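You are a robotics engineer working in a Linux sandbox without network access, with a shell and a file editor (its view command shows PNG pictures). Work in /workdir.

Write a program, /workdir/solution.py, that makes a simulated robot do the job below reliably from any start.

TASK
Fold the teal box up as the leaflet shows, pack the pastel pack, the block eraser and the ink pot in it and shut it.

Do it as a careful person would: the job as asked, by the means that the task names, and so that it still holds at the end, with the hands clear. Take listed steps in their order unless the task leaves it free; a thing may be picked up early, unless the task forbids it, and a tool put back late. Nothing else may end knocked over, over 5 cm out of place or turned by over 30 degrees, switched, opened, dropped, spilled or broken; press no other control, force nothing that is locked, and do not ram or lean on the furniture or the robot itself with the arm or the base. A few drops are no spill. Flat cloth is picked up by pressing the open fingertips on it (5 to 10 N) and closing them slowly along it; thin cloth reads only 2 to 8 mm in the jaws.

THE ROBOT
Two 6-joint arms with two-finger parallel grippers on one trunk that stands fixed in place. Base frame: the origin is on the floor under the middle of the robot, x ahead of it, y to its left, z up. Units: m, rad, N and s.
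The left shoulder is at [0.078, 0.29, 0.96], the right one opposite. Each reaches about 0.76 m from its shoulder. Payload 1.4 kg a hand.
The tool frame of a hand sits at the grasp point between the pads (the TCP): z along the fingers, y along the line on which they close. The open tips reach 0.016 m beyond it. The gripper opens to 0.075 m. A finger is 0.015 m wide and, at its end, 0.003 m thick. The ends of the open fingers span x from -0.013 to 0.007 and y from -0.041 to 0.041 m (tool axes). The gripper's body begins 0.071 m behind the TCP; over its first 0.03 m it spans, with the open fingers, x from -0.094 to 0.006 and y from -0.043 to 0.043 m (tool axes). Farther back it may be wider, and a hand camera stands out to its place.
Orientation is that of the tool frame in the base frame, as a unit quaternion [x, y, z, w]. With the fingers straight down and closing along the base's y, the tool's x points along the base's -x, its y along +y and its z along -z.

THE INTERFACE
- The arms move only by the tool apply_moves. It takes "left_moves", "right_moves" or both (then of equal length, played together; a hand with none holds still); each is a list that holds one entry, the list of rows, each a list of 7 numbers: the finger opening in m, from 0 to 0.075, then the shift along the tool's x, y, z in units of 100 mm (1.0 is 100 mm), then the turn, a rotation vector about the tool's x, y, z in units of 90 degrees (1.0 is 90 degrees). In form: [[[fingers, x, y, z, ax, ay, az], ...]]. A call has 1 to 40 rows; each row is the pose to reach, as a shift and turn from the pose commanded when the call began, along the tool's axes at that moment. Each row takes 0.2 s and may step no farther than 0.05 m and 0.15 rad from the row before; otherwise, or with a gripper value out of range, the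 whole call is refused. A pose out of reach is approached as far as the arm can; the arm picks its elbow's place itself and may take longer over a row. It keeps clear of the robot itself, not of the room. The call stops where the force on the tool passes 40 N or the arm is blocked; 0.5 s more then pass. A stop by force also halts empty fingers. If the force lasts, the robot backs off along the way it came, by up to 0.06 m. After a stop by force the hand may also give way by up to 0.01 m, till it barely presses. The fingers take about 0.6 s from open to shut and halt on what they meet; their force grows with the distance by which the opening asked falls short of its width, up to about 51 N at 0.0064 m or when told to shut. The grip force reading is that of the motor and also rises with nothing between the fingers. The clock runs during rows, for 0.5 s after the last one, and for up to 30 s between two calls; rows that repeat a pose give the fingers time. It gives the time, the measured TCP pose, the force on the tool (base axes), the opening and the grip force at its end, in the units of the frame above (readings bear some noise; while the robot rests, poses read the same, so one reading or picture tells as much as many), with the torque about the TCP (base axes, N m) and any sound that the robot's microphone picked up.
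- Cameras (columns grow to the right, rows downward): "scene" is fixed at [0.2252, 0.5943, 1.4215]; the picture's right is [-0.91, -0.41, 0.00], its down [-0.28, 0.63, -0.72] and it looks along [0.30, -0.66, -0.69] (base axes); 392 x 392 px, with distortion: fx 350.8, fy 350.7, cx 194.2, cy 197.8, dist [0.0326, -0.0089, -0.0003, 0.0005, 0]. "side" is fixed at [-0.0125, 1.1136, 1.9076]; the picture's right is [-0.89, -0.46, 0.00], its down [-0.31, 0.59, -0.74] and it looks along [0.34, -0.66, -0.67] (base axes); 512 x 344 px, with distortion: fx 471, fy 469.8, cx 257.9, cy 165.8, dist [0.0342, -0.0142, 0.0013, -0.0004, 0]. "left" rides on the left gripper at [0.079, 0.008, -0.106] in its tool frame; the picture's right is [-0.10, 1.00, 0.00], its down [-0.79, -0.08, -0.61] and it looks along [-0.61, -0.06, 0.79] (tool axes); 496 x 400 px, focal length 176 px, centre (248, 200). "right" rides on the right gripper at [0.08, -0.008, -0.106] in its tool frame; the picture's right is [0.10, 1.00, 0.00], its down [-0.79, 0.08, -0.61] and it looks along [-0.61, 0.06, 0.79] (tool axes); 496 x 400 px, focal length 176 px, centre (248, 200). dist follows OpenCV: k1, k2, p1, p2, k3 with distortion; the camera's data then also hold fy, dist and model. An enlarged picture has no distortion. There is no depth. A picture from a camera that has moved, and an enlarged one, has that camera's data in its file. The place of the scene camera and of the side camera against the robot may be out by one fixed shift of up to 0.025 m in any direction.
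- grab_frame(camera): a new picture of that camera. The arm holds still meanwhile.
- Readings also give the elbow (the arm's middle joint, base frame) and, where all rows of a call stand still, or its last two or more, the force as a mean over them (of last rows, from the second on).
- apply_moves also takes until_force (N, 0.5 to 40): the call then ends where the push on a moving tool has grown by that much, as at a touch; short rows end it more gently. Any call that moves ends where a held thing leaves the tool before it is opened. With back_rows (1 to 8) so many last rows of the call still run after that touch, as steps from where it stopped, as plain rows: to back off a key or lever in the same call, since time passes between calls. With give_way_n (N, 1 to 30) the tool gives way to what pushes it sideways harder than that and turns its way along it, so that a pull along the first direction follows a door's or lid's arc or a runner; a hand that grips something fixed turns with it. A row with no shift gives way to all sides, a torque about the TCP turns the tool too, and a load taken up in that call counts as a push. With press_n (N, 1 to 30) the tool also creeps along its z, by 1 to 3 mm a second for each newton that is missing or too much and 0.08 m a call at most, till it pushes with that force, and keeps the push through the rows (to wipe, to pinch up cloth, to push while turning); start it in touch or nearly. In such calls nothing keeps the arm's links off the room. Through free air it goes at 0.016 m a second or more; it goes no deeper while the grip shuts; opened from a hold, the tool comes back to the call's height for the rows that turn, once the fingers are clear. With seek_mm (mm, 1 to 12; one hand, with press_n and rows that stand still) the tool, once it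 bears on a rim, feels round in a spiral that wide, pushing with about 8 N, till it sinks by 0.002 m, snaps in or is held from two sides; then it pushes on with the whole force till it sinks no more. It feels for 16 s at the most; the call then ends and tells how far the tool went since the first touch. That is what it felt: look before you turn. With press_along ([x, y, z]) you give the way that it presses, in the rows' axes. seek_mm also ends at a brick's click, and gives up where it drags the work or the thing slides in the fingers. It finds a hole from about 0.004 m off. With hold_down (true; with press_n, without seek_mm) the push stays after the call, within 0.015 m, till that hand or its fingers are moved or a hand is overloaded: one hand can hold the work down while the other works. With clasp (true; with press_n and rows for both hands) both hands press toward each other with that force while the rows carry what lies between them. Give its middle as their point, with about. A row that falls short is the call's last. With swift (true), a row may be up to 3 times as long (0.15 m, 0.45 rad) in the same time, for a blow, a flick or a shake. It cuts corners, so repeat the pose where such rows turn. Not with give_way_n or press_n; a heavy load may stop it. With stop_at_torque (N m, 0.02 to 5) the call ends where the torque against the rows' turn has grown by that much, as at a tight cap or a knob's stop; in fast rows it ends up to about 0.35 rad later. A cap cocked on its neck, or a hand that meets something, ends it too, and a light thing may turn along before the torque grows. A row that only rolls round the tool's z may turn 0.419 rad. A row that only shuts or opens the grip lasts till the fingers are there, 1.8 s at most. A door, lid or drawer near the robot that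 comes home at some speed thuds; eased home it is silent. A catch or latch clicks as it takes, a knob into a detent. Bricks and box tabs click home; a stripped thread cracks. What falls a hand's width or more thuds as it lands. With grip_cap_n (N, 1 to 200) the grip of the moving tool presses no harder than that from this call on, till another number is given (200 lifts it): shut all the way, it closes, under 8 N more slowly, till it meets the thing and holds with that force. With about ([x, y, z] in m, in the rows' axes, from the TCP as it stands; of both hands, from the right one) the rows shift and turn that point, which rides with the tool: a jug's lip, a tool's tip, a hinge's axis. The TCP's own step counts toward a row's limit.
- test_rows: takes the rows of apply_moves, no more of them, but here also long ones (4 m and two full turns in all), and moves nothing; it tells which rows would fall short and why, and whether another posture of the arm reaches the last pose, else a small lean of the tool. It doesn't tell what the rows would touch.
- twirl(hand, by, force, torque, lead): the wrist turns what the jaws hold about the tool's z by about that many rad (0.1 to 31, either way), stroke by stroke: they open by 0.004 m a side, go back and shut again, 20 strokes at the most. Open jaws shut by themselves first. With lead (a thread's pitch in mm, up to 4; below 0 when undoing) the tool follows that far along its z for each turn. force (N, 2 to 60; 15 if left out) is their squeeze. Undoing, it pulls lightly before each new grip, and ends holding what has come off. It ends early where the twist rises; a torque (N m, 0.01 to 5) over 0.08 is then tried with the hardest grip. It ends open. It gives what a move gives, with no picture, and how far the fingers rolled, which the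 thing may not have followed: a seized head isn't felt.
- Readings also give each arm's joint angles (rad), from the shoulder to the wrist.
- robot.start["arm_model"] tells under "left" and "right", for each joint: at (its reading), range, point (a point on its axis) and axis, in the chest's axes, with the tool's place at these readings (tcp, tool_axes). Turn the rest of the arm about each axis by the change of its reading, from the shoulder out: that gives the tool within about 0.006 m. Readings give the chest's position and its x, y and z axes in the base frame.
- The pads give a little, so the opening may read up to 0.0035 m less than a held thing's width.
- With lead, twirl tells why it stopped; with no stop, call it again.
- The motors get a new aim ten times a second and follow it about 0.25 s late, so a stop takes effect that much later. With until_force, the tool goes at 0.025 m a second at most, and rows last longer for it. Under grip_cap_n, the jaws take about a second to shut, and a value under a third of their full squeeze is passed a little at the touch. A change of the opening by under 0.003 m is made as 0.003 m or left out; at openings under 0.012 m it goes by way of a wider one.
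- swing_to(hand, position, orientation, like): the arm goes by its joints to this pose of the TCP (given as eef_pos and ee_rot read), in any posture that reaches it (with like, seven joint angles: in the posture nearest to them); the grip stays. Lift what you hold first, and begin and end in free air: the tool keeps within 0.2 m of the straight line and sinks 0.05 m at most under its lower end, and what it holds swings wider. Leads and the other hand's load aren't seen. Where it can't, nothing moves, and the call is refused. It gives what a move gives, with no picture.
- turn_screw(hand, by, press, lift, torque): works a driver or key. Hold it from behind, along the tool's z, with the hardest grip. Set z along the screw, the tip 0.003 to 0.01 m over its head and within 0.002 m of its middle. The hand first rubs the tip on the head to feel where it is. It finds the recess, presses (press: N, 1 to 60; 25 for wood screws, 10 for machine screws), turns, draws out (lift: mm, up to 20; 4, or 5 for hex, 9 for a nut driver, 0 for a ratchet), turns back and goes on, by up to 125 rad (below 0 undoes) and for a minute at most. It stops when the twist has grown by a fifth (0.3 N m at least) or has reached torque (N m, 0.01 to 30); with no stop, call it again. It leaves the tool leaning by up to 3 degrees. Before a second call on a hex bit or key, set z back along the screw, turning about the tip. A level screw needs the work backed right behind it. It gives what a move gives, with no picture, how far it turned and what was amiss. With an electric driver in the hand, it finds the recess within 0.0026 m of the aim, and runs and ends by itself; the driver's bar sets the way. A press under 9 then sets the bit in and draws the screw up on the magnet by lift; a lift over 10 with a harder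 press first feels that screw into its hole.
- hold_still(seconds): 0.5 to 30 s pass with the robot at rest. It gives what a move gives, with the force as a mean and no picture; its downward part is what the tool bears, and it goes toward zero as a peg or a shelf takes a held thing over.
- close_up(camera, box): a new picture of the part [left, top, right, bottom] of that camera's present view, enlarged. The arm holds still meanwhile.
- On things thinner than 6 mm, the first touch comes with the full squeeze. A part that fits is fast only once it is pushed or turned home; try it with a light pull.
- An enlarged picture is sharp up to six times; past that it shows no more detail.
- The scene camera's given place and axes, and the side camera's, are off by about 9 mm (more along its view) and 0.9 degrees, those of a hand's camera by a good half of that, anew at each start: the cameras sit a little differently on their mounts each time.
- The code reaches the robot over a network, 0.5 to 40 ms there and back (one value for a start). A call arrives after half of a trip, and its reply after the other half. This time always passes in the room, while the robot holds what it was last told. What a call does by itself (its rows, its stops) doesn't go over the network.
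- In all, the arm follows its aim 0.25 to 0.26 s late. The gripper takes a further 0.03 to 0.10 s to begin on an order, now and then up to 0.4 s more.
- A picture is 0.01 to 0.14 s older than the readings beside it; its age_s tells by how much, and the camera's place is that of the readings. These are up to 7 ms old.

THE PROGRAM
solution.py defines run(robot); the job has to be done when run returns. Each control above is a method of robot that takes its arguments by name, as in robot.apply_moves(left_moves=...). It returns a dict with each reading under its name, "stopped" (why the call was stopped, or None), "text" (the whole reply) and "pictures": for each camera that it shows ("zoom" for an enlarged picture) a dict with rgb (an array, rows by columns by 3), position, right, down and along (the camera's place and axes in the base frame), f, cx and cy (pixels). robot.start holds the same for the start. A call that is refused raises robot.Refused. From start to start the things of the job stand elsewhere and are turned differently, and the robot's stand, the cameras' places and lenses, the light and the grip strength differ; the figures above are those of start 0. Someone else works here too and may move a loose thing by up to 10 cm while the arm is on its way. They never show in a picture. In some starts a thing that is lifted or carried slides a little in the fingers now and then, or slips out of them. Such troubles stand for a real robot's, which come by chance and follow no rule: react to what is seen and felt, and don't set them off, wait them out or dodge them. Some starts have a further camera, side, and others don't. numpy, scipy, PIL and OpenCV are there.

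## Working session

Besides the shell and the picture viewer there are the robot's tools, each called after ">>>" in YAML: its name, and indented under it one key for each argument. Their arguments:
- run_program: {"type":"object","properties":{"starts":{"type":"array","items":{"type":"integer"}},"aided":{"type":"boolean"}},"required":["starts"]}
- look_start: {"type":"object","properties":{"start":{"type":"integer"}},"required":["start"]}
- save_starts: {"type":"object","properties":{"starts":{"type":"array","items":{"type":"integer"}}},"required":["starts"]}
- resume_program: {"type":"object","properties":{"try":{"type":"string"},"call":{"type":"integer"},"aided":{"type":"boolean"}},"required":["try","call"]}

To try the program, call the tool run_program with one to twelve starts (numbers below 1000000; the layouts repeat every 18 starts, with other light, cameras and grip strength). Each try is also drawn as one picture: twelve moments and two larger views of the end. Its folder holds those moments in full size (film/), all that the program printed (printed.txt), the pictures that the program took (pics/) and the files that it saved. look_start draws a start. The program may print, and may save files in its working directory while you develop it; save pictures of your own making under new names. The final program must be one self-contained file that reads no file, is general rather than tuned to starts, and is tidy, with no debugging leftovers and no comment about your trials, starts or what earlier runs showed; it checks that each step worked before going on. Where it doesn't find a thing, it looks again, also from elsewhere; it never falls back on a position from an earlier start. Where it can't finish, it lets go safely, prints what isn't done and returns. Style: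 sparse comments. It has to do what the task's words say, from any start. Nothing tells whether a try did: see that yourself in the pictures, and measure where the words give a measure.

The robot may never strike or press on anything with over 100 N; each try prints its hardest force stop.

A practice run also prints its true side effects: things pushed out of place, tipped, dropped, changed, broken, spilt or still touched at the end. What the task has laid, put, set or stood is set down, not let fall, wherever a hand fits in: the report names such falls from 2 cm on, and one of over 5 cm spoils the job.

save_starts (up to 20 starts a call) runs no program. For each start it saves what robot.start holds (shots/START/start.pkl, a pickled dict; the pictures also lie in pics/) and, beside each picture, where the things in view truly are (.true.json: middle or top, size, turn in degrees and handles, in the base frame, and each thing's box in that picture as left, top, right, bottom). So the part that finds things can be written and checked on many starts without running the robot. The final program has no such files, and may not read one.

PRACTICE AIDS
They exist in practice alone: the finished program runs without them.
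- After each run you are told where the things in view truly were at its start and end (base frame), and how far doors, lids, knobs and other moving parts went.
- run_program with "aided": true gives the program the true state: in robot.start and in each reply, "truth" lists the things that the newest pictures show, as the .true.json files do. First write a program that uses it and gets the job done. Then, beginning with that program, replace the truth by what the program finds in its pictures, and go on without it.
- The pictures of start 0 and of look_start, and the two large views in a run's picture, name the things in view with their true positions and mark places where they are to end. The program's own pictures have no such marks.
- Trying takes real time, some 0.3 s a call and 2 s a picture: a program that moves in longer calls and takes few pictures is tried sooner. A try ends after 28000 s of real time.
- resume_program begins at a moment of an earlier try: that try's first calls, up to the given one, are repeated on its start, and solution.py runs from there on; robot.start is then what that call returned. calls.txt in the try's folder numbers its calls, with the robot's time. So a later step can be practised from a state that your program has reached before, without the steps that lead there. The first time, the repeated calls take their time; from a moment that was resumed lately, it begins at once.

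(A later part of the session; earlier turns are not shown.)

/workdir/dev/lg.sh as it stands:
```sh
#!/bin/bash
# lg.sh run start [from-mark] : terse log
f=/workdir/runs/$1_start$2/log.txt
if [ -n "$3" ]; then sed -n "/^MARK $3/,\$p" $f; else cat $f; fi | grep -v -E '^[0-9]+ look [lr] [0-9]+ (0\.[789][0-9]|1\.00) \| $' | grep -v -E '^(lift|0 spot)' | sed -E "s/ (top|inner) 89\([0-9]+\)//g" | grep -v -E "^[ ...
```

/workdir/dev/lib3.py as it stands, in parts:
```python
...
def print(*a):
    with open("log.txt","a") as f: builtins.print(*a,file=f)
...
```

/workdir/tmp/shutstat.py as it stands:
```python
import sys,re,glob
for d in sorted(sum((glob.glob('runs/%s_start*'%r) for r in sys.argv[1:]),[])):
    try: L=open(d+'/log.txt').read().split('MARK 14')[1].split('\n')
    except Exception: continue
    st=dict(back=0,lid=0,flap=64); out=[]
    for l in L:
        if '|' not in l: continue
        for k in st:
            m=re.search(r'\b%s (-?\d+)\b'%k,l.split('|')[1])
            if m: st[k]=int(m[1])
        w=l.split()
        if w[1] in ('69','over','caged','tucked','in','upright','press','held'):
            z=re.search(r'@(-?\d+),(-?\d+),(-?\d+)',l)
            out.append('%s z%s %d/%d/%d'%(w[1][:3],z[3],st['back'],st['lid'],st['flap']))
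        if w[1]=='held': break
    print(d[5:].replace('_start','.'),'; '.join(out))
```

```bash
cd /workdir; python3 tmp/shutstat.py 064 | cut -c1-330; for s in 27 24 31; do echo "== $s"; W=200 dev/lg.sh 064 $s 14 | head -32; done
```

```text
064.19 69 z97 91/54/64; 69 z85 91/64/64; 69 z94 91/59/64; 69 z85 91/64/64; ove z106 91/64/64; cag z89 91/64/64; tuc z85 91/69/114; in z67 91/78/113; upr z67 88/80/105; pre z49 90/89/91; hel z48 90/89/91
064.21 69 z96 91/58/68; 69 z83 91/67/68; ove z106 91/67/68; cag z88 91/64/68; tuc z87 89/69/113; in z76 89/72/129; upr z74 89/74/121; pre z52 89/90/90; hel z49 89/92/88
064.22 69 z95 91/56/68; 69 z83 91/66/68; ove z107 91/66/68; cag z89 91/65/68; tuc z88 88/72/108; in z70 88/80/108; upr z67 88/82/93; pre z51 88/92/87; hel z50 88/92/87
064.24 69 z95 90/57/69; 69 z83 90/66/69; ove z106 90/66/69; cag z88 90/66/69; tuc z88 88/72/112; in z70 89/79/112; upr z67 88/82/93; pre z60 86/87/90; cag z94 86/87/90; tuc z98 86/87/90; in z77 86/87/90; upr z66 86/87/90; pre z59 86/87/90; cag z97 86/87/90; tuc z103 86/87/90; in z84 86/87/90; upr z62 86/87/90; pre z56 86/87/90; 
064.27 69 z107 90/44/66; 69 z103 90/44/66; 69 z96 90/44/66; 69 z91 90/44/66
064.28 69 z92 91/62/64; 69 z84 91/67/64; ove z106 91/67/64; cag z87 91/66/64; tuc z83 91/72/117; in z68 90/79/120; upr z67 90/80/107; pre z50 90/91/88; hel z49 88/91/88
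064.29 69 z95 91/57/70; 69 z85 91/64/70; ove z106 91/64/70; cag z87 91/64/70; tuc z87 91/68/117; in z71 91/76/113; upr z67 89/79/96; pre z50 89/90/89; hel z49 89/90/89
064.30 69 z96 91/54/69; 69 z83 91/65/69; ove z107 91/65/69; cag z90 91/63/69; tuc z83 89/72/110; in z67 90/78/109; upr z66 90/80/96; pre z49 90/90/90; hel z49 90/90/90
064.31 69 z96 91/58/69; 69 z85 91/67/69; ove z107 91/67/69; cag z88 91/63/69; tuc z87 91/67/117; in z70 91/76/119; upr z67 90/78/101; pre z58 88/86/92; cag z94 86/86/90; tuc z98 86/86/90; in z76 86/86/90; upr z63 86/86/90; pre z57 86/87/90; cag z94 86/87/90; tuc z102 86/87/90; in z82 86/87/90; upr z60 86/87/90; pre z54 86/87/90;
064.34 69 z95 91/58/64; 69 z85 91/66/64; ove z106 91/66/64; cag z87 91/66/64; tuc z86 88/71/115; in z69 90/78/117; upr z66 88/81/104; pre z59 86/87/90; cag z93 86/91/88; tuc z98 86/91/88; in z77 86/91/88; upr z59 86/91/88; pre z47 86/95/84; hel z45 86/95/84
== 27
MARK 14 424 t908 {'RS': 90, 'RBE': 86, 'RFE': 90, 'RW': 85, 'LFE': 90, 'back': 40, 'LS': 89, 'front': 89, 'LBE': 86, 'top': 86, 'inner': 93, 'LW': 89, 'flap': 62}
430 look l 87 0.75 flap 59(62) | 
432 look r 202 0.80 flap 58(62) | 
437 lid l@59,2,143 e-4,2,-1 f0,-2,-2 g0 r@-69,-27,35 e2,1,2 f0,0,-1 g0 | back 90 lid 6 flap 66
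439 lid l@41,-5,143 e0,-2,5 f1,-4,-6 g0 r@-69,-26,36 e2,2,3 f0,0,-1 g0 | box 0.380 0.094 -1 t0 lid 14
441 lid l@17,-13,133 e-2,-5,6 f4,-6,-10 g0 r@-69,-26,36 e2,2,3 f0,0,-1 g0 | lid 27
443 look l 57 0.38 back 65(91) lid 85(44) flap 58(66) | lid 44
443 69 felt 57 seen 90/57 l@13,-11,107 e12,-2,7 f-3,2,0 g0 r@-69,-25,36 e2,3,3 f0,0,0 g0 | 
445 look l 4 0.22 back 75(91) lid 84(44) flap 58(66) | 
445 69 felt 52 seen 90/52 l@16,-12,103 e16,-4,14 f-1,0,-3 g0 r@-69,-25,37 e2,3,4 f0,0,-1 g0 | 
447 look l 0 0.00 lid 70(45) flap 58(66) | 
447 69 felt 54 seen 90/54 l@22,-14,96 e22,-5,20 f-1,-1,-4 g0 r@-69,-25,37 e2,3,4 f0,0,-1 g0 | 
449 look l 37 0.49 LW 92(89) back 93(91) lid 42(45) flap 57(66) | RW 83
449 69 felt 54 seen 90/54 l@28,-17,91 e28,-8,27 f-1,-1,-6 g0 r@-68,-25,37 e3,3,4 f0,0,-1 g0 | 
450 !! shut the lid: the lid does not come down  | 
456 look l 51 0.53 RBE 75(90) LBE 61(86) LW 92(89) back 83(49) lid 50(24) flap 61(66) | box 0.287 0.113 4 t0 RS 89 RBE 90 RW 80 back 49 lid 24
459 look r 40 0.18 LBE 61(86) LW 92(89) RW 72(80) back 86(49) lid 78(24) flap 69(66) | RBE 86
462 look l 104 0.44 LW 75(89) RW 86(80) back 70(49) lid 54(24) flap 51(66) | 
463 !! shut the lid: the box was not found  | 
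465 look l 62 0.48 RW 86(80) back 86(49) lid 56(24) flap 56(66) | 
468 look r 32 0.17 LW 92(89) RW 75(80) back 86(49) lid 81(24) flap 63(66) | 
471 look l 100 0.43 LBE 82(86) LW 78(89) RW 86(80) back 70(49) lid 54(24) flap 51(66) | 
472 !! shut the lid: the box was not found  | 
474 look l 68 0.49 RBE 66(86) RW 86(80) back 89(49) lid 62(24) flap 60(66) | 
477 look r 29 0.14 LBE 66(86) LW 92(89) RW 72(80) back 91(49) lid 59(24) flap 58(66) | 
480 look l 101 0.44 LBE 82(86) LW 75(89) RW 86(80) back 70(49) lid 54(24) flap 51(66) | 
481 !! shut the lid: the box was not found  | 
483 look l 66 0.51 LW 86(89) RW 86(80) back 86(49) lid 61(24) | 
486 look r 34 0.14 LBE 64(86) LW 98(89) RW 86(80) back 92(49) lid 52(24) flap 57(66) | 
489 look l 103 0.43 LW 75(89) RW 86(80) back 70(49) lid 54(24) flap 51(66) | 
490 !! shut the lid: the box was not found  | 
492 look l 65 0.50 RW 86(80) back 87(49) lid 50(24) flap 62(66) | 
== 24
MARK 14 488 t1017 {'RFE': 90, 'inner': 94, 'top': 85, 'front': 89, 'LBE': 86, 'RS': 89, 'LS': 89, 'LW': 90, 'LFE': 90, 'back': 37, 'RBE': 86, 'RW': 94, 'flap': 65}
501 lid l@65,1,150 e2,1,6 f0,-2,-2 g0 r@-71,-29,32 e0,-1,-1 f0,0,0 g0 | box 0.365 0.098 0 t0 back 90 lid 8 flap 69
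503 lid l@40,-7,145 e-1,-4,7 f3,-5,-9 g0 r@-71,-29,32 e0,-1,-1 f0,0,0 g0 | lid 20
504 lid l@10,-8,122 e-9,-1,-5 f5,-6,-8 g0 r@-71,-30,32 e0,-2,-1 f0,0,0 g0 | lid 39
506 look l 36 0.62 lid 67(57) flap 63(69) | lid 57
506 69 felt 60 seen 90/60 l@-2,-9,95 e9,0,3 f-2,1,0 g0 r@-71,-30,32 e0,-2,-1 f0,0,0 g0 | 
508 look l 46 0.61 lid 70(66) flap 63(69) | lid 66
508 69 felt 66 seen 90/66 l@-9,-7,83 e2,2,-1 f-1,0,-1 g0 r@-71,-30,32 e0,-2,-1 f0,0,0 g0 | 
512 over r@-25,-50,106 e-1,0,-1 f0,0,1 g60 | 
517 caged r@-25,-53,88 e-2,-3,-5 f-1,-1,2 g60 l@72,-39,27 e0,1,-1 f0,0,2 g0 | LBE 90 RBE 90
519 tucked r@-27,-53,88 e-2,-3,-4 f5,0,-1 g26 l@68,-39,27 e-4,1,-1 f-4,0,1 g0 | box 0.365 0.097 -1 t0 back 88 lid 72 flap 112
520 in r@-32,-54,70 e0,-4,-5 f4,0,0 g24 l@67,-39,27 e-4,1,-1 f-4,0,1 g0 | box 0.365 0.096 0 t0 back 89 lid 79
521 upright r@-32,-53,67 e0,-3,-2 f-1,-1,-1 g25 l@71,-39,27 e-1,1,-1 f0,0,0 g0 | back 88 lid 82 flap 93
522 press r@-33,-52,60 e1,-2,10 f1,3,-6 g27 l@72,-39,27 e1,1,-1 f-1,0,0 g0 | back 86 lid 87 flap 90
524 caged r@-22,-51,94 e0,-1,-2 f-1,-1,1 g60 l@72,-39,27 e1,1,-1 f-1,0,0 g0 | 
526 tucked r@-9,-61,98 e16,-11,6 f1,0,0 g25 l@44,-41,30 e-27,-1,2 f-2,0,-1 g0 | box 0.342 0.099 -5 t0
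527 in r@-14,-65,77 e18,-15,3 f-1,0,1 g25 l@44,-41,30 e-28,-1,2 f-2,0,-2 g0 | 
528 upright r@-29,-57,66 e3,-7,-4 f-2,0,0 g25 l@62,-43,29 e-9,-3,1 f1,1,-1 g0 | box 0.339 0.099 -6 t0
529 press r@-28,-55,59 e6,-5,10 f1,3,-7 g28 l@63,-43,30 e-9,-3,2 f1,1,-1 g0 | 
531 caged r@-21,-49,97 e1,1,1 f-1,-1,1 g60 l@63,-43,30 e-8,-3,2 f1,1,-1 g0 | box 0.319 0.109 -15 t0
533 tucked r@-5,-61,103 e21,-11,11 f1,0,0 g26 l@29,-40,31 e-43,0,3 f-1,-1,-2 g0 | 
534 in r@-10,-65,84 e22,-15,10 f0,0,0 g24 l@28,-40,31 e-43,0,3 f-1,-1,-2 g0 | 
535 upright r@-36,-59,62 e-4,-9,-8 f-1,-1,1 g24 l@59,-44,30 e-12,-4,2 f1,1,-1 g0 | 
536 press r@-36,-58,56 e-2,-8,6 f1,3,-6 g26 l@62,-44,29 e-10,-4,1 f1,1,0 g0 | 
540 held r@-23,-51,92 e0,-1,-3 f-1,-1,0 g60 | box 0.306 0.119 -21 t0
544 look l 80 0.44 LBE 84(89) lid 42(87) flap 86(90) | 
544 !! shut the lid: the box is not seen where it should be  | 
548 look l 164 0.85 LBE 77(89) LW 93(90) RW 97(94) back 84(86) lid 90(87) flap 60(90) | 
MARK 15 549 t1163 {'RFE': 90, 'inner': 94, 'top': 85, 'front': 89, 'LBE': 89, 'RS': 89, 'LS': 89, 'LW': 90, 'LFE': 90, 'back': 86, 'RBE': 89, 'lid': 87, 'RW': 94, 'flap': 90}
MARK end 550 t1166 {'RFE': 90, 'inner': 94, 'top': 85, 'front': 89, 'LBE': 89, 'RS': 89, 'LS': 89, 'LW': 90, 'LFE': 90, 'back': 86, 'RBE': 89, 'lid': 87, 'RW': 94, 'flap': 90}
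== 31
MARK 14 430 t927 {'LFE': 90, 'LS': 89, 'inner': 92, 'top': 87, 'RFE': 90, 'front': 89, 'RS': 89, 'RBE': 88, 'LBE': 85, 'back': 38, 'LW': 91, 'RW': 93, 'flap': 65}
442 lid l@59,1,142 e-4,2,-2 f0,-1,-1 g0 r@-70,-27,34 e1,1,1 f0,0,0 g0 | box 0.358 0.113 -1 t1 back 91 lid 13 flap 69
443 lid l@38,-3,137 e-2,0,-1 f0,-2,-1 g0 r@-70,-27,34 e1,1,1 f0,0,0 g0 | box 0.358 0.113 -1 t0 lid 24
444 lid l@15,-9,125 e-4,-1,-2 f0,-1,-1 g0 r@-70,-26,35 e1,2,2 f0,0,0 g0 | lid 38
446 look l 8 0.20 lid 67(58) flap 64(69) | lid 58
446 69 felt 60 seen 90/60 l@0,-11,96 e9,-1,3 f-3,2,1 g0 r@-70,-26,35 e1,2,2 f0,0,0 g0 | 
448 look l 28 0.38 lid 70(67) flap 64(69) | lid 67
448 69 felt 65 seen 90/65 l@-8,-10,85 e1,0,-1 f-1,1,0 g0 r@-70,-26,35 e1,2,2 f0,0,0 g0 | 
452 over r@-24,-51,107 e0,-1,0 f0,0,0 g60 | 
456 caged r@-24,-52,88 e0,-2,-4 f-1,-1,1 g60 l@71,-40,27 e-1,0,-1 f0,1,1 g0 | box 0.355 0.113 -2 t0 RBE 90 LBE 90 lid 63
458 tucked r@-29,-51,87 e-3,-1,-4 f5,0,-1 g25 l@67,-40,27 e-4,0,-1 f-4,1,1 g0 | lid 67 flap 117
459 in r@-32,-52,70 e0,-2,-4 f4,0,-1 g24 l@67,-40,27 e-4,0,-1 f-4,1,1 g0 | lid 76 flap 119
460 upright r@-34,-52,67 e-2,-2,-3 f0,0,-2 g25 l@69,-39,27 e-2,1,-1 f0,0,0 g0 | box 0.353 0.113 -1 t0 back 90 lid 78 flap 101
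461 press r@-34,-51,58 e0,-1,9 f1,2,-6 g28 l@71,-39,27 e0,1,-1 f0,0,0 g0 | back 88 lid 86 flap 92
463 caged r@-21,-51,94 e1,-1,-1 f-1,-1,1 g60 l@70,-39,27 e-2,1,-1 f0,0,0 g0 | box 0.352 0.114 -2 t0 back 86 flap 90
465 tucked r@-9,-60,98 e16,-10,6 f1,0,0 g25 l@37,-39,30 e-35,1,2 f-1,-1,-2 g0 | box 0.324 0.118 -6 t0
466 in r@-16,-65,76 e16,-15,2 f0,0,0 g25 l@36,-39,30 e-35,1,2 f-1,-1,-2 g0 | 
467 upright r@-33,-59,63 e-1,-9,-7 f-1,0,0 g25 l@56,-42,27 e-16,-2,-1 f2,0,-1 g0 | box 0.322 0.118 -7 t0
468 press r@-32,-57,57 e2,-7,8 f1,3,-6 g28 l@56,-42,28 e-15,-2,0 f2,0,0 g0 | lid 87
470 caged r@-21,-51,94 e1,-1,-2 f-1,-1,2 g60 l@57,-41,28 e-15,-1,0 f2,0,-1 g0 | box 0.306 0.129 -15 t0
472 tucked r@-4,-61,102 e21,-11,11 f1,0,0 g25 l@23,-38,31 e-49,2,3 f-1,-1,-2 g0 | 
473 in r@-8,-66,82 e24,-17,8 f-1,0,1 g25 l@22,-38,31 e-49,2,3 f0,-1,-2 g0 | 
474 upright r@-36,-61,60 e-4,-11,-10 f-1,0,0 g25 l@55,-43,28 e-16,-3,0 f2,1,0 g0 | 
475 press r@-34,-54,54 e0,-5,5 f0,2,-4 g28 l@57,-43,28 e-15,-3,0 f2,1,0 g0 | box 0.303 0.134 -13 t0
479 held r@-34,-55,54 e0,-5,4 f0,2,-6 g28 | 
483 look l 171 0.85 flap 69(90) | 
MARK 15 483 t1034 {'LFE': 90, 'LS': 89, 'inner': 92, 'top': 87, 'RFE': 90, 'front': 89, 'RS': 89, 'RBE': 89, 'LBE': 89, 'back': 86, 'lid': 87, 'LW': 91, 'RW': 93, 'flap': 90}
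MARK end 486 t1057 {'LFE': 90, 'LS': 89, 'inner': 92, 'top': 87, 'RFE': 90, 'front': 89, 'RS': 89, 'RBE': 89, 'LBE': 89, 'back': 86, 'lid': 87, 'LW': 91, 'RW': 93, 'flap': 90}
```

```bash
cd /workdir && python3 - <<'E'
import cv2,numpy as np
ims=[cv2.resize(cv2.imread(f'runs/064_start{s}/fit_{n:03d}.jpg'),(620,500),interpolation=cv2.INTER_AREA) for s,n in ((24,506),(31,448),(27,443),(27,432))]
cv2.imwrite('tmp/v1.png',np.vstack([np.hstack(ims[:2]),np.hstack(ims[2:])]))
E
W=200 dev/lg.sh 064 33 08 | grep -v -E 'look|settle' | head -50
```

```text
MARK 08 351 t727 {'LFE': 90, 'LS': 89, 'LBE': 87, 'front': 89, 'top': 89, 'LW': 94, 'inner': 90, 'RS': 89, 'RFE': 90, 'RBE': 82}
356 hold l@158,40,-4 e-4,-5,-7 f0,-8,-19 g0 | 
360 edge r@161,-119,13 e-1,8,13 f2,16,-4 g41 | 
pry 29/-0/0 29/-0/-0 30/-0/0 32/-0/2 34/-0/2 35/-0/2 38/0/4 38/-0/4 41/-1/5 44/-1/6
377 hold l@160,44,-4 e-2,-1,-7 f0,-9,-19 g0 | 
381 edge r@163,-118,13 e1,9,13 f1,16,-4 g41 | 
   >> 391 right hand out of reach, approached as far as the arm can: row 3 (row 3: the arm would meet the other arm; short by 0.004 m and 0.017 rad)
391 !! fold in the right wing: a move was cut short  | 
berth 320,110 0.0 gain 0.021
407 carried l@21,97,24 e2,-1,-1 f0,0,2 g2 | box 0.327 0.099 -2 t0
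414 hold l@160,38,-3 e-2,-7,-6 f0,-9,-18 g0 | box 0.328 0.095 -2 t0
419 edge r@162,-121,12 e0,7,12 f1,18,-4 g42 | 
pry 26/0/0 31/1/4 28/1/2 30/0/3 33/1/5 35/1/7 36/1/7 43/-0/9
434 hold l@159,37,-3 e-3,-8,-6 f0,-10,-19 g0 | box 0.329 0.089 -2 t0
439 edge r@162,-118,13 e0,10,13 f2,18,-3 g42 | 
   >> 448 right hand out of reach, approached as far as the arm can: row 2 (row 2: the arm would meet the other arm; short by 0.005 m and 0.017 rad)
448 !! fold in the right wing: a move was cut short  | 
berth 302,90 0.0 gain 0.035
463 carried l@-24,88,26 e0,1,0 f0,0,0 g2 | box 0.301 0.083 -2 t0
469 hold l@157,44,-5 e-5,-1,-8 f0,-4,-18 g0 | 
481 over r@164,-75,15 e2,1,1 f0,2,-3 g39 | 
490 hold l@158,41,-2 e-4,-4,-5 f0,-9,-19 g0 | box 0.303 0.080 -1 t0
495 edge r@164,-122,12 e2,6,12 f1,17,-3 g40 | 
pry 30/2/6 28/2/5 29/2/5 30/1/5 33/2/8 34/2/8 38/2/11 37/2/11 37/2/10 38/2/10 39/1/10 43/1/12
514 hold l@159,41,-3 e-3,-4,-6 f0,-10,-20 g0 | box 0.303 0.075 -1 t0
520 edge r@162,-119,12 e0,8,12 f1,17,-2 g40 | box 0.303 0.073 -1 t0
pry 26/-0/0 26/-0/-0 27/-0/0 28/-0/0 30/-1/1 30/-1/1 31/-1/1 36/-1/3 36/-1/4 38/-1/5 39/-2/5 47/-2/7
berth 302,90 0.0 gain 0.018
541 carried l@2,107,28 e-1,-2,-1 f0,1,1 g2 | box 0.300 0.078 -1 t0
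547 hold l@159,35,-2 e-3,-10,-5 f0,-10,-18 g0 | box 0.300 0.074 -1 t0
551 edge r@162,-121,12 e0,6,12 f1,19,-4 g40 | 
   >> 560 stopped in row 3 (right hand): the arm was blocked; the commanded pose is now the measured one
560 !! fold in the right wing: a move was cut short  | 
berth 312,100 0.0 gain 0.018
575 carried l@28,119,25 e-1,-2,-2 f0,1,1 g2 | box 0.314 0.087 -1 t0
581 hold l@156,45,-5 e-6,0,-8 f0,-4,-19 g0 | 
593 over r@162,-74,16 e0,2,2 f0,5,-6 g40 | 
602 hold l@158,42,-2 e-4,-3,-5 f0,-9,-20 g0 | 
606 edge r@164,-120,13 e2,8,13 f1,16,-4 g41 | 
   >> 618 right hand out of reach, approached as far as the arm can: row 2 (row 2: the arm would meet the other arm; short by 0.004 m and 0.017 rad)
618 !! fold in the right wing: a move was cut short  | box 0.313 0.083 -1 t0 RW 4
MARK end 628 t1290 {'LFE': 90, 'LS': 89, 'LBE': 87, 'front': 89, 'top': 88, 'LW': 93, 'inner': 91, 'RS': 89, 'RFE': 90, 'RBE': 82}
```

View /workdir/tmp/v1.png

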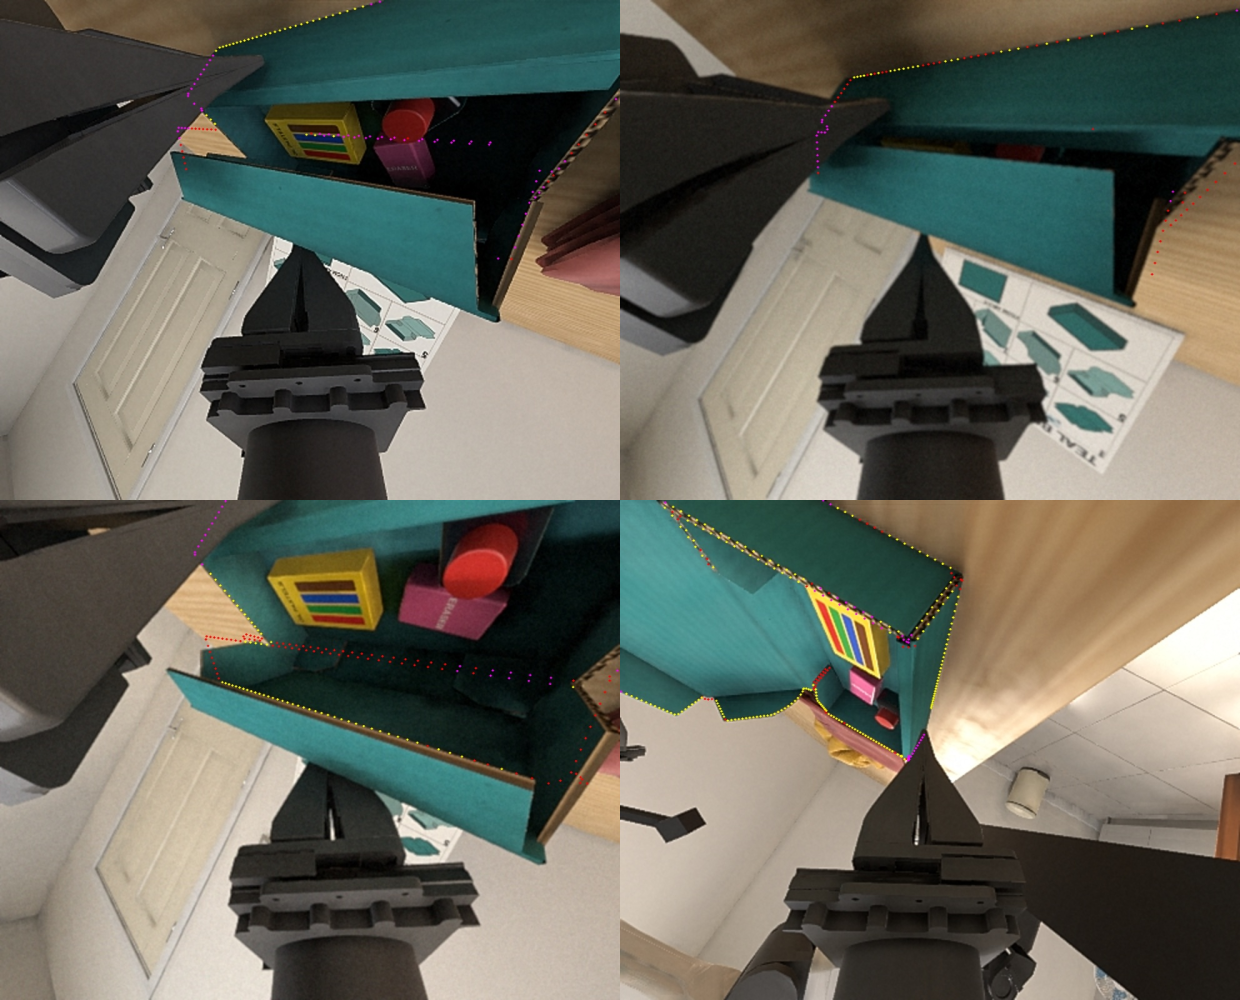

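```bash
cd /workdir && sed -n '/^MARK 08/,$p' runs/064_start33/log.txt | head -16 | cut -c1-200; for s in 19 21 22 23 24 27 28 29 30 31 34; do sed -n '/^MARK 07/,/^MARK 09/p' runs/064_start$s/log.txt | grep -E '^lift right|edge r|^pry|over r' | tail -n +2 | cut -c1-110 | sed -E 's/box [0-9. -]+t[0-9]+//' | tr '\n' ' '; echo; done
```

```text
MARK 08 351 t727 {'LFE': 90, 'LS': 89, 'LBE': 87, 'front': 89, 'top': 89, 'LW': 94, 'inner': 90, 'RS': 89, 'RFE': 90, 'RBE': 82}
355 look l 129 0.90 | 
356 hold l@158,40,-4 e-4,-5,-7 f0,-8,-19 g0 | 
lift right wing pitch 12
359 look r 83 0.93 | 
360 edge r@161,-119,13 e-1,8,13 f2,16,-4 g41 | 
pry 29/-0/0 29/-0/-0 30/-0/0 32/-0/2 34/-0/2 35/-0/2 38/0/4 38/-0/4 41/-1/5 44/-1/6
372 look l 104 0.80 | box 0.320 0.090 0 t0
376 look l 135 0.80 | 
377 hold l@160,44,-4 e-2,-1,-7 f0,-9,-19 g0 | 
lift right wing pitch 12
380 look r 82 0.90 | 
381 edge r@163,-118,13 e1,9,13 f1,16,-4 g41 | 
   >> 391 right hand out of reach, approached as far as the arm can: row 3 (row 3: the arm would meet the other arm; short by 0.004 m and 0.017 rad)
391 !! fold in the right wing: a move was cut short  | 
399 look l 245 0.75 LBE 83(87) RW 12(0) | box 0.319 0.103 4 t0
lift right wing pitch 9 279 edge r@162,-122,0 e0,5,0 f0,14,1 g41 |  pry 10/-1/9 14/-1/11 14/-1/11 21/-0/16 22/-1/17 27/-1/20 27/-1/20 37/-0/28 37/-1/30 78/3/64 lift right wing pitch 3 305 over r@165,-72,13 e3,4,-1 f-2,2,-3 g40 | RW 149 
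lift right wing pitch 9 304 edge r@161,-124,3 e-1,4,3 f1,15,-1 g41 |  pry 6/-0/2 13/-0/6 13/0/6 19/0/10 19/0/10 20/-0/11 22/-0/12 28/0/17 31/1/19 36/1/23 45/2/31 lift right wing pitch 0 340 over r@162,-92,9 e0,-16,-4 f0,8,-2 g40 | RW 73 lift right wing pitch 0 354 over r@160,-75,13 e-2,1,0 f1,5,-2 g40 | RW 155 
lift right wing pitch 9 289 edge r@160,-123,1 e-2,5,1 f1,15,0 g42 |  lift right wing pitch 0 326 over r@161,-79,12 e-1,-3,-1 f1,6,-3 g39 | RW 135 
lift right wing pitch 9 292 edge r@159,-123,0 e-3,4,0 f0,15,0 g41 |  pry 9/-1/8 15/-0/11 15/-0/11 18/-1/13 20/-1/14 21/-1/14 32/-0/22 33/-0/25 42/1/32 lift right wing pitch 0 318 over r@163,-69,14 e1,7,1 f2,1,-3 g40 | RW 153 
322 edge r@160,-123,0 e-2,4,0 f1,15,0 g41 |  pry 7/-0/6 15/-0/12 15/-0/12 17/-0/13 18/-0/13 20/-0/14 21/-0/15 42/1/32 lift right wing pitch 0 346 over r@162,-73,12 e0,3,-1 f0,4,-3 g40 | RW 154 
lift right wing pitch 6 289 edge r@162,-124,0 e0,3,0 f0,15,0 g41 |  pry 8/-0/6 12/-0/8 12/-0/8 14/-0/9 17/-1/11 26/-0/19 32/0/25 39/1/32 40/-0/34 43/-0/36 lift right wing pitch 0 315 over r@165,-66,20 e3,10,7 f1,1,-4 g40 | RW 140 
lift right wing pitch 9 287 edge r@157,-122,1 e-5,5,1 f1,15,-1 g41 |  pry 13/-0/9 18/-0/13 22/0/15 26/0/18 26/0/19 28/0/20 41/1/30 50/2/39 lift right wing pitch 3 310 over r@161,-72,15 e-1,4,1 f1,2,-4 g40 | RW 148 
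lift right wing pitch 9 292 edge r@160,-122,0 e-2,6,0 f1,14,0 g42 |  pry 9/-1/7 14/-1/10 17/-0/11 18/-0/12 23/-0/14 23/-1/15 24/-1/15 25/-1/16 41/0/27 154/78/37 lift right wing pitch 3 319 over r@163,-75,13 e1,2,-1 f-1,4,-3 g41 | RW 143 lift right wing pitch 3 331 over r@161,-74,8 e-1,0,-1 f1,2,-4 g40 | RW 155 
lift right wing pitch 3 293 edge r@161,-122,0 e-1,6,0 f1,14,0 g41 |  pry 18/-0/15 22/-0/16 22/-0/16 29/-0/21 29/-0/21 31/-0/23 32/0/23 41/0/30 58/2/45 lift right wing pitch 0 318 over r@162,-68,16 e0,8,2 f1,1,-4 g40 | RW 151 
lift right wing pitch 9 290 edge r@158,-123,2 e-4,4,2 f1,15,-1 g41 |  pry 10/-1/7 16/-0/11 16/-0/11 22/-0/15 21/0/15 22/-0/15 25/-0/17 35/1/25 38/1/28 43/1/32 lift right wing pitch 3 322 over r@161,-75,13 e-1,1,0 f1,5,-2 g40 | RW 152 
lift right wing pitch 12 282 edge r@160,-123,2 e-2,5,2 f1,15,-1 g41 |  pry 8/-0/4 12/-0/8 13/-0/8 16/-0/10 22/-0/14 22/-0/14 23/-0/15 27/-0/17 27/-0/17 30/-0/19 44/1/30 lift right wing pitch 3 314 over r@161,-80,12 e-1,-3,-1 f0,6,-2 g40 | RW 144 
```

```bash
cd /workdir && python3 - <<'E'
import cv2,glob,numpy as np
fs=sorted(glob.glob('runs/064_start33/fit_*.jpg'))
fs=[f for f in fs if 352<int(f[-7:-4])<366]
print(fs)
ims=[cv2.resize(cv2.imread(f),(620,500),interpolation=cv2.INTER_AREA) for f in fs[:3]]
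cv2.imwrite('tmp/v1.png',np.hstack(ims))
E
```

```text
['runs/064_start33/fit_355.jpg', 'runs/064_start33/fit_359.jpg']
```

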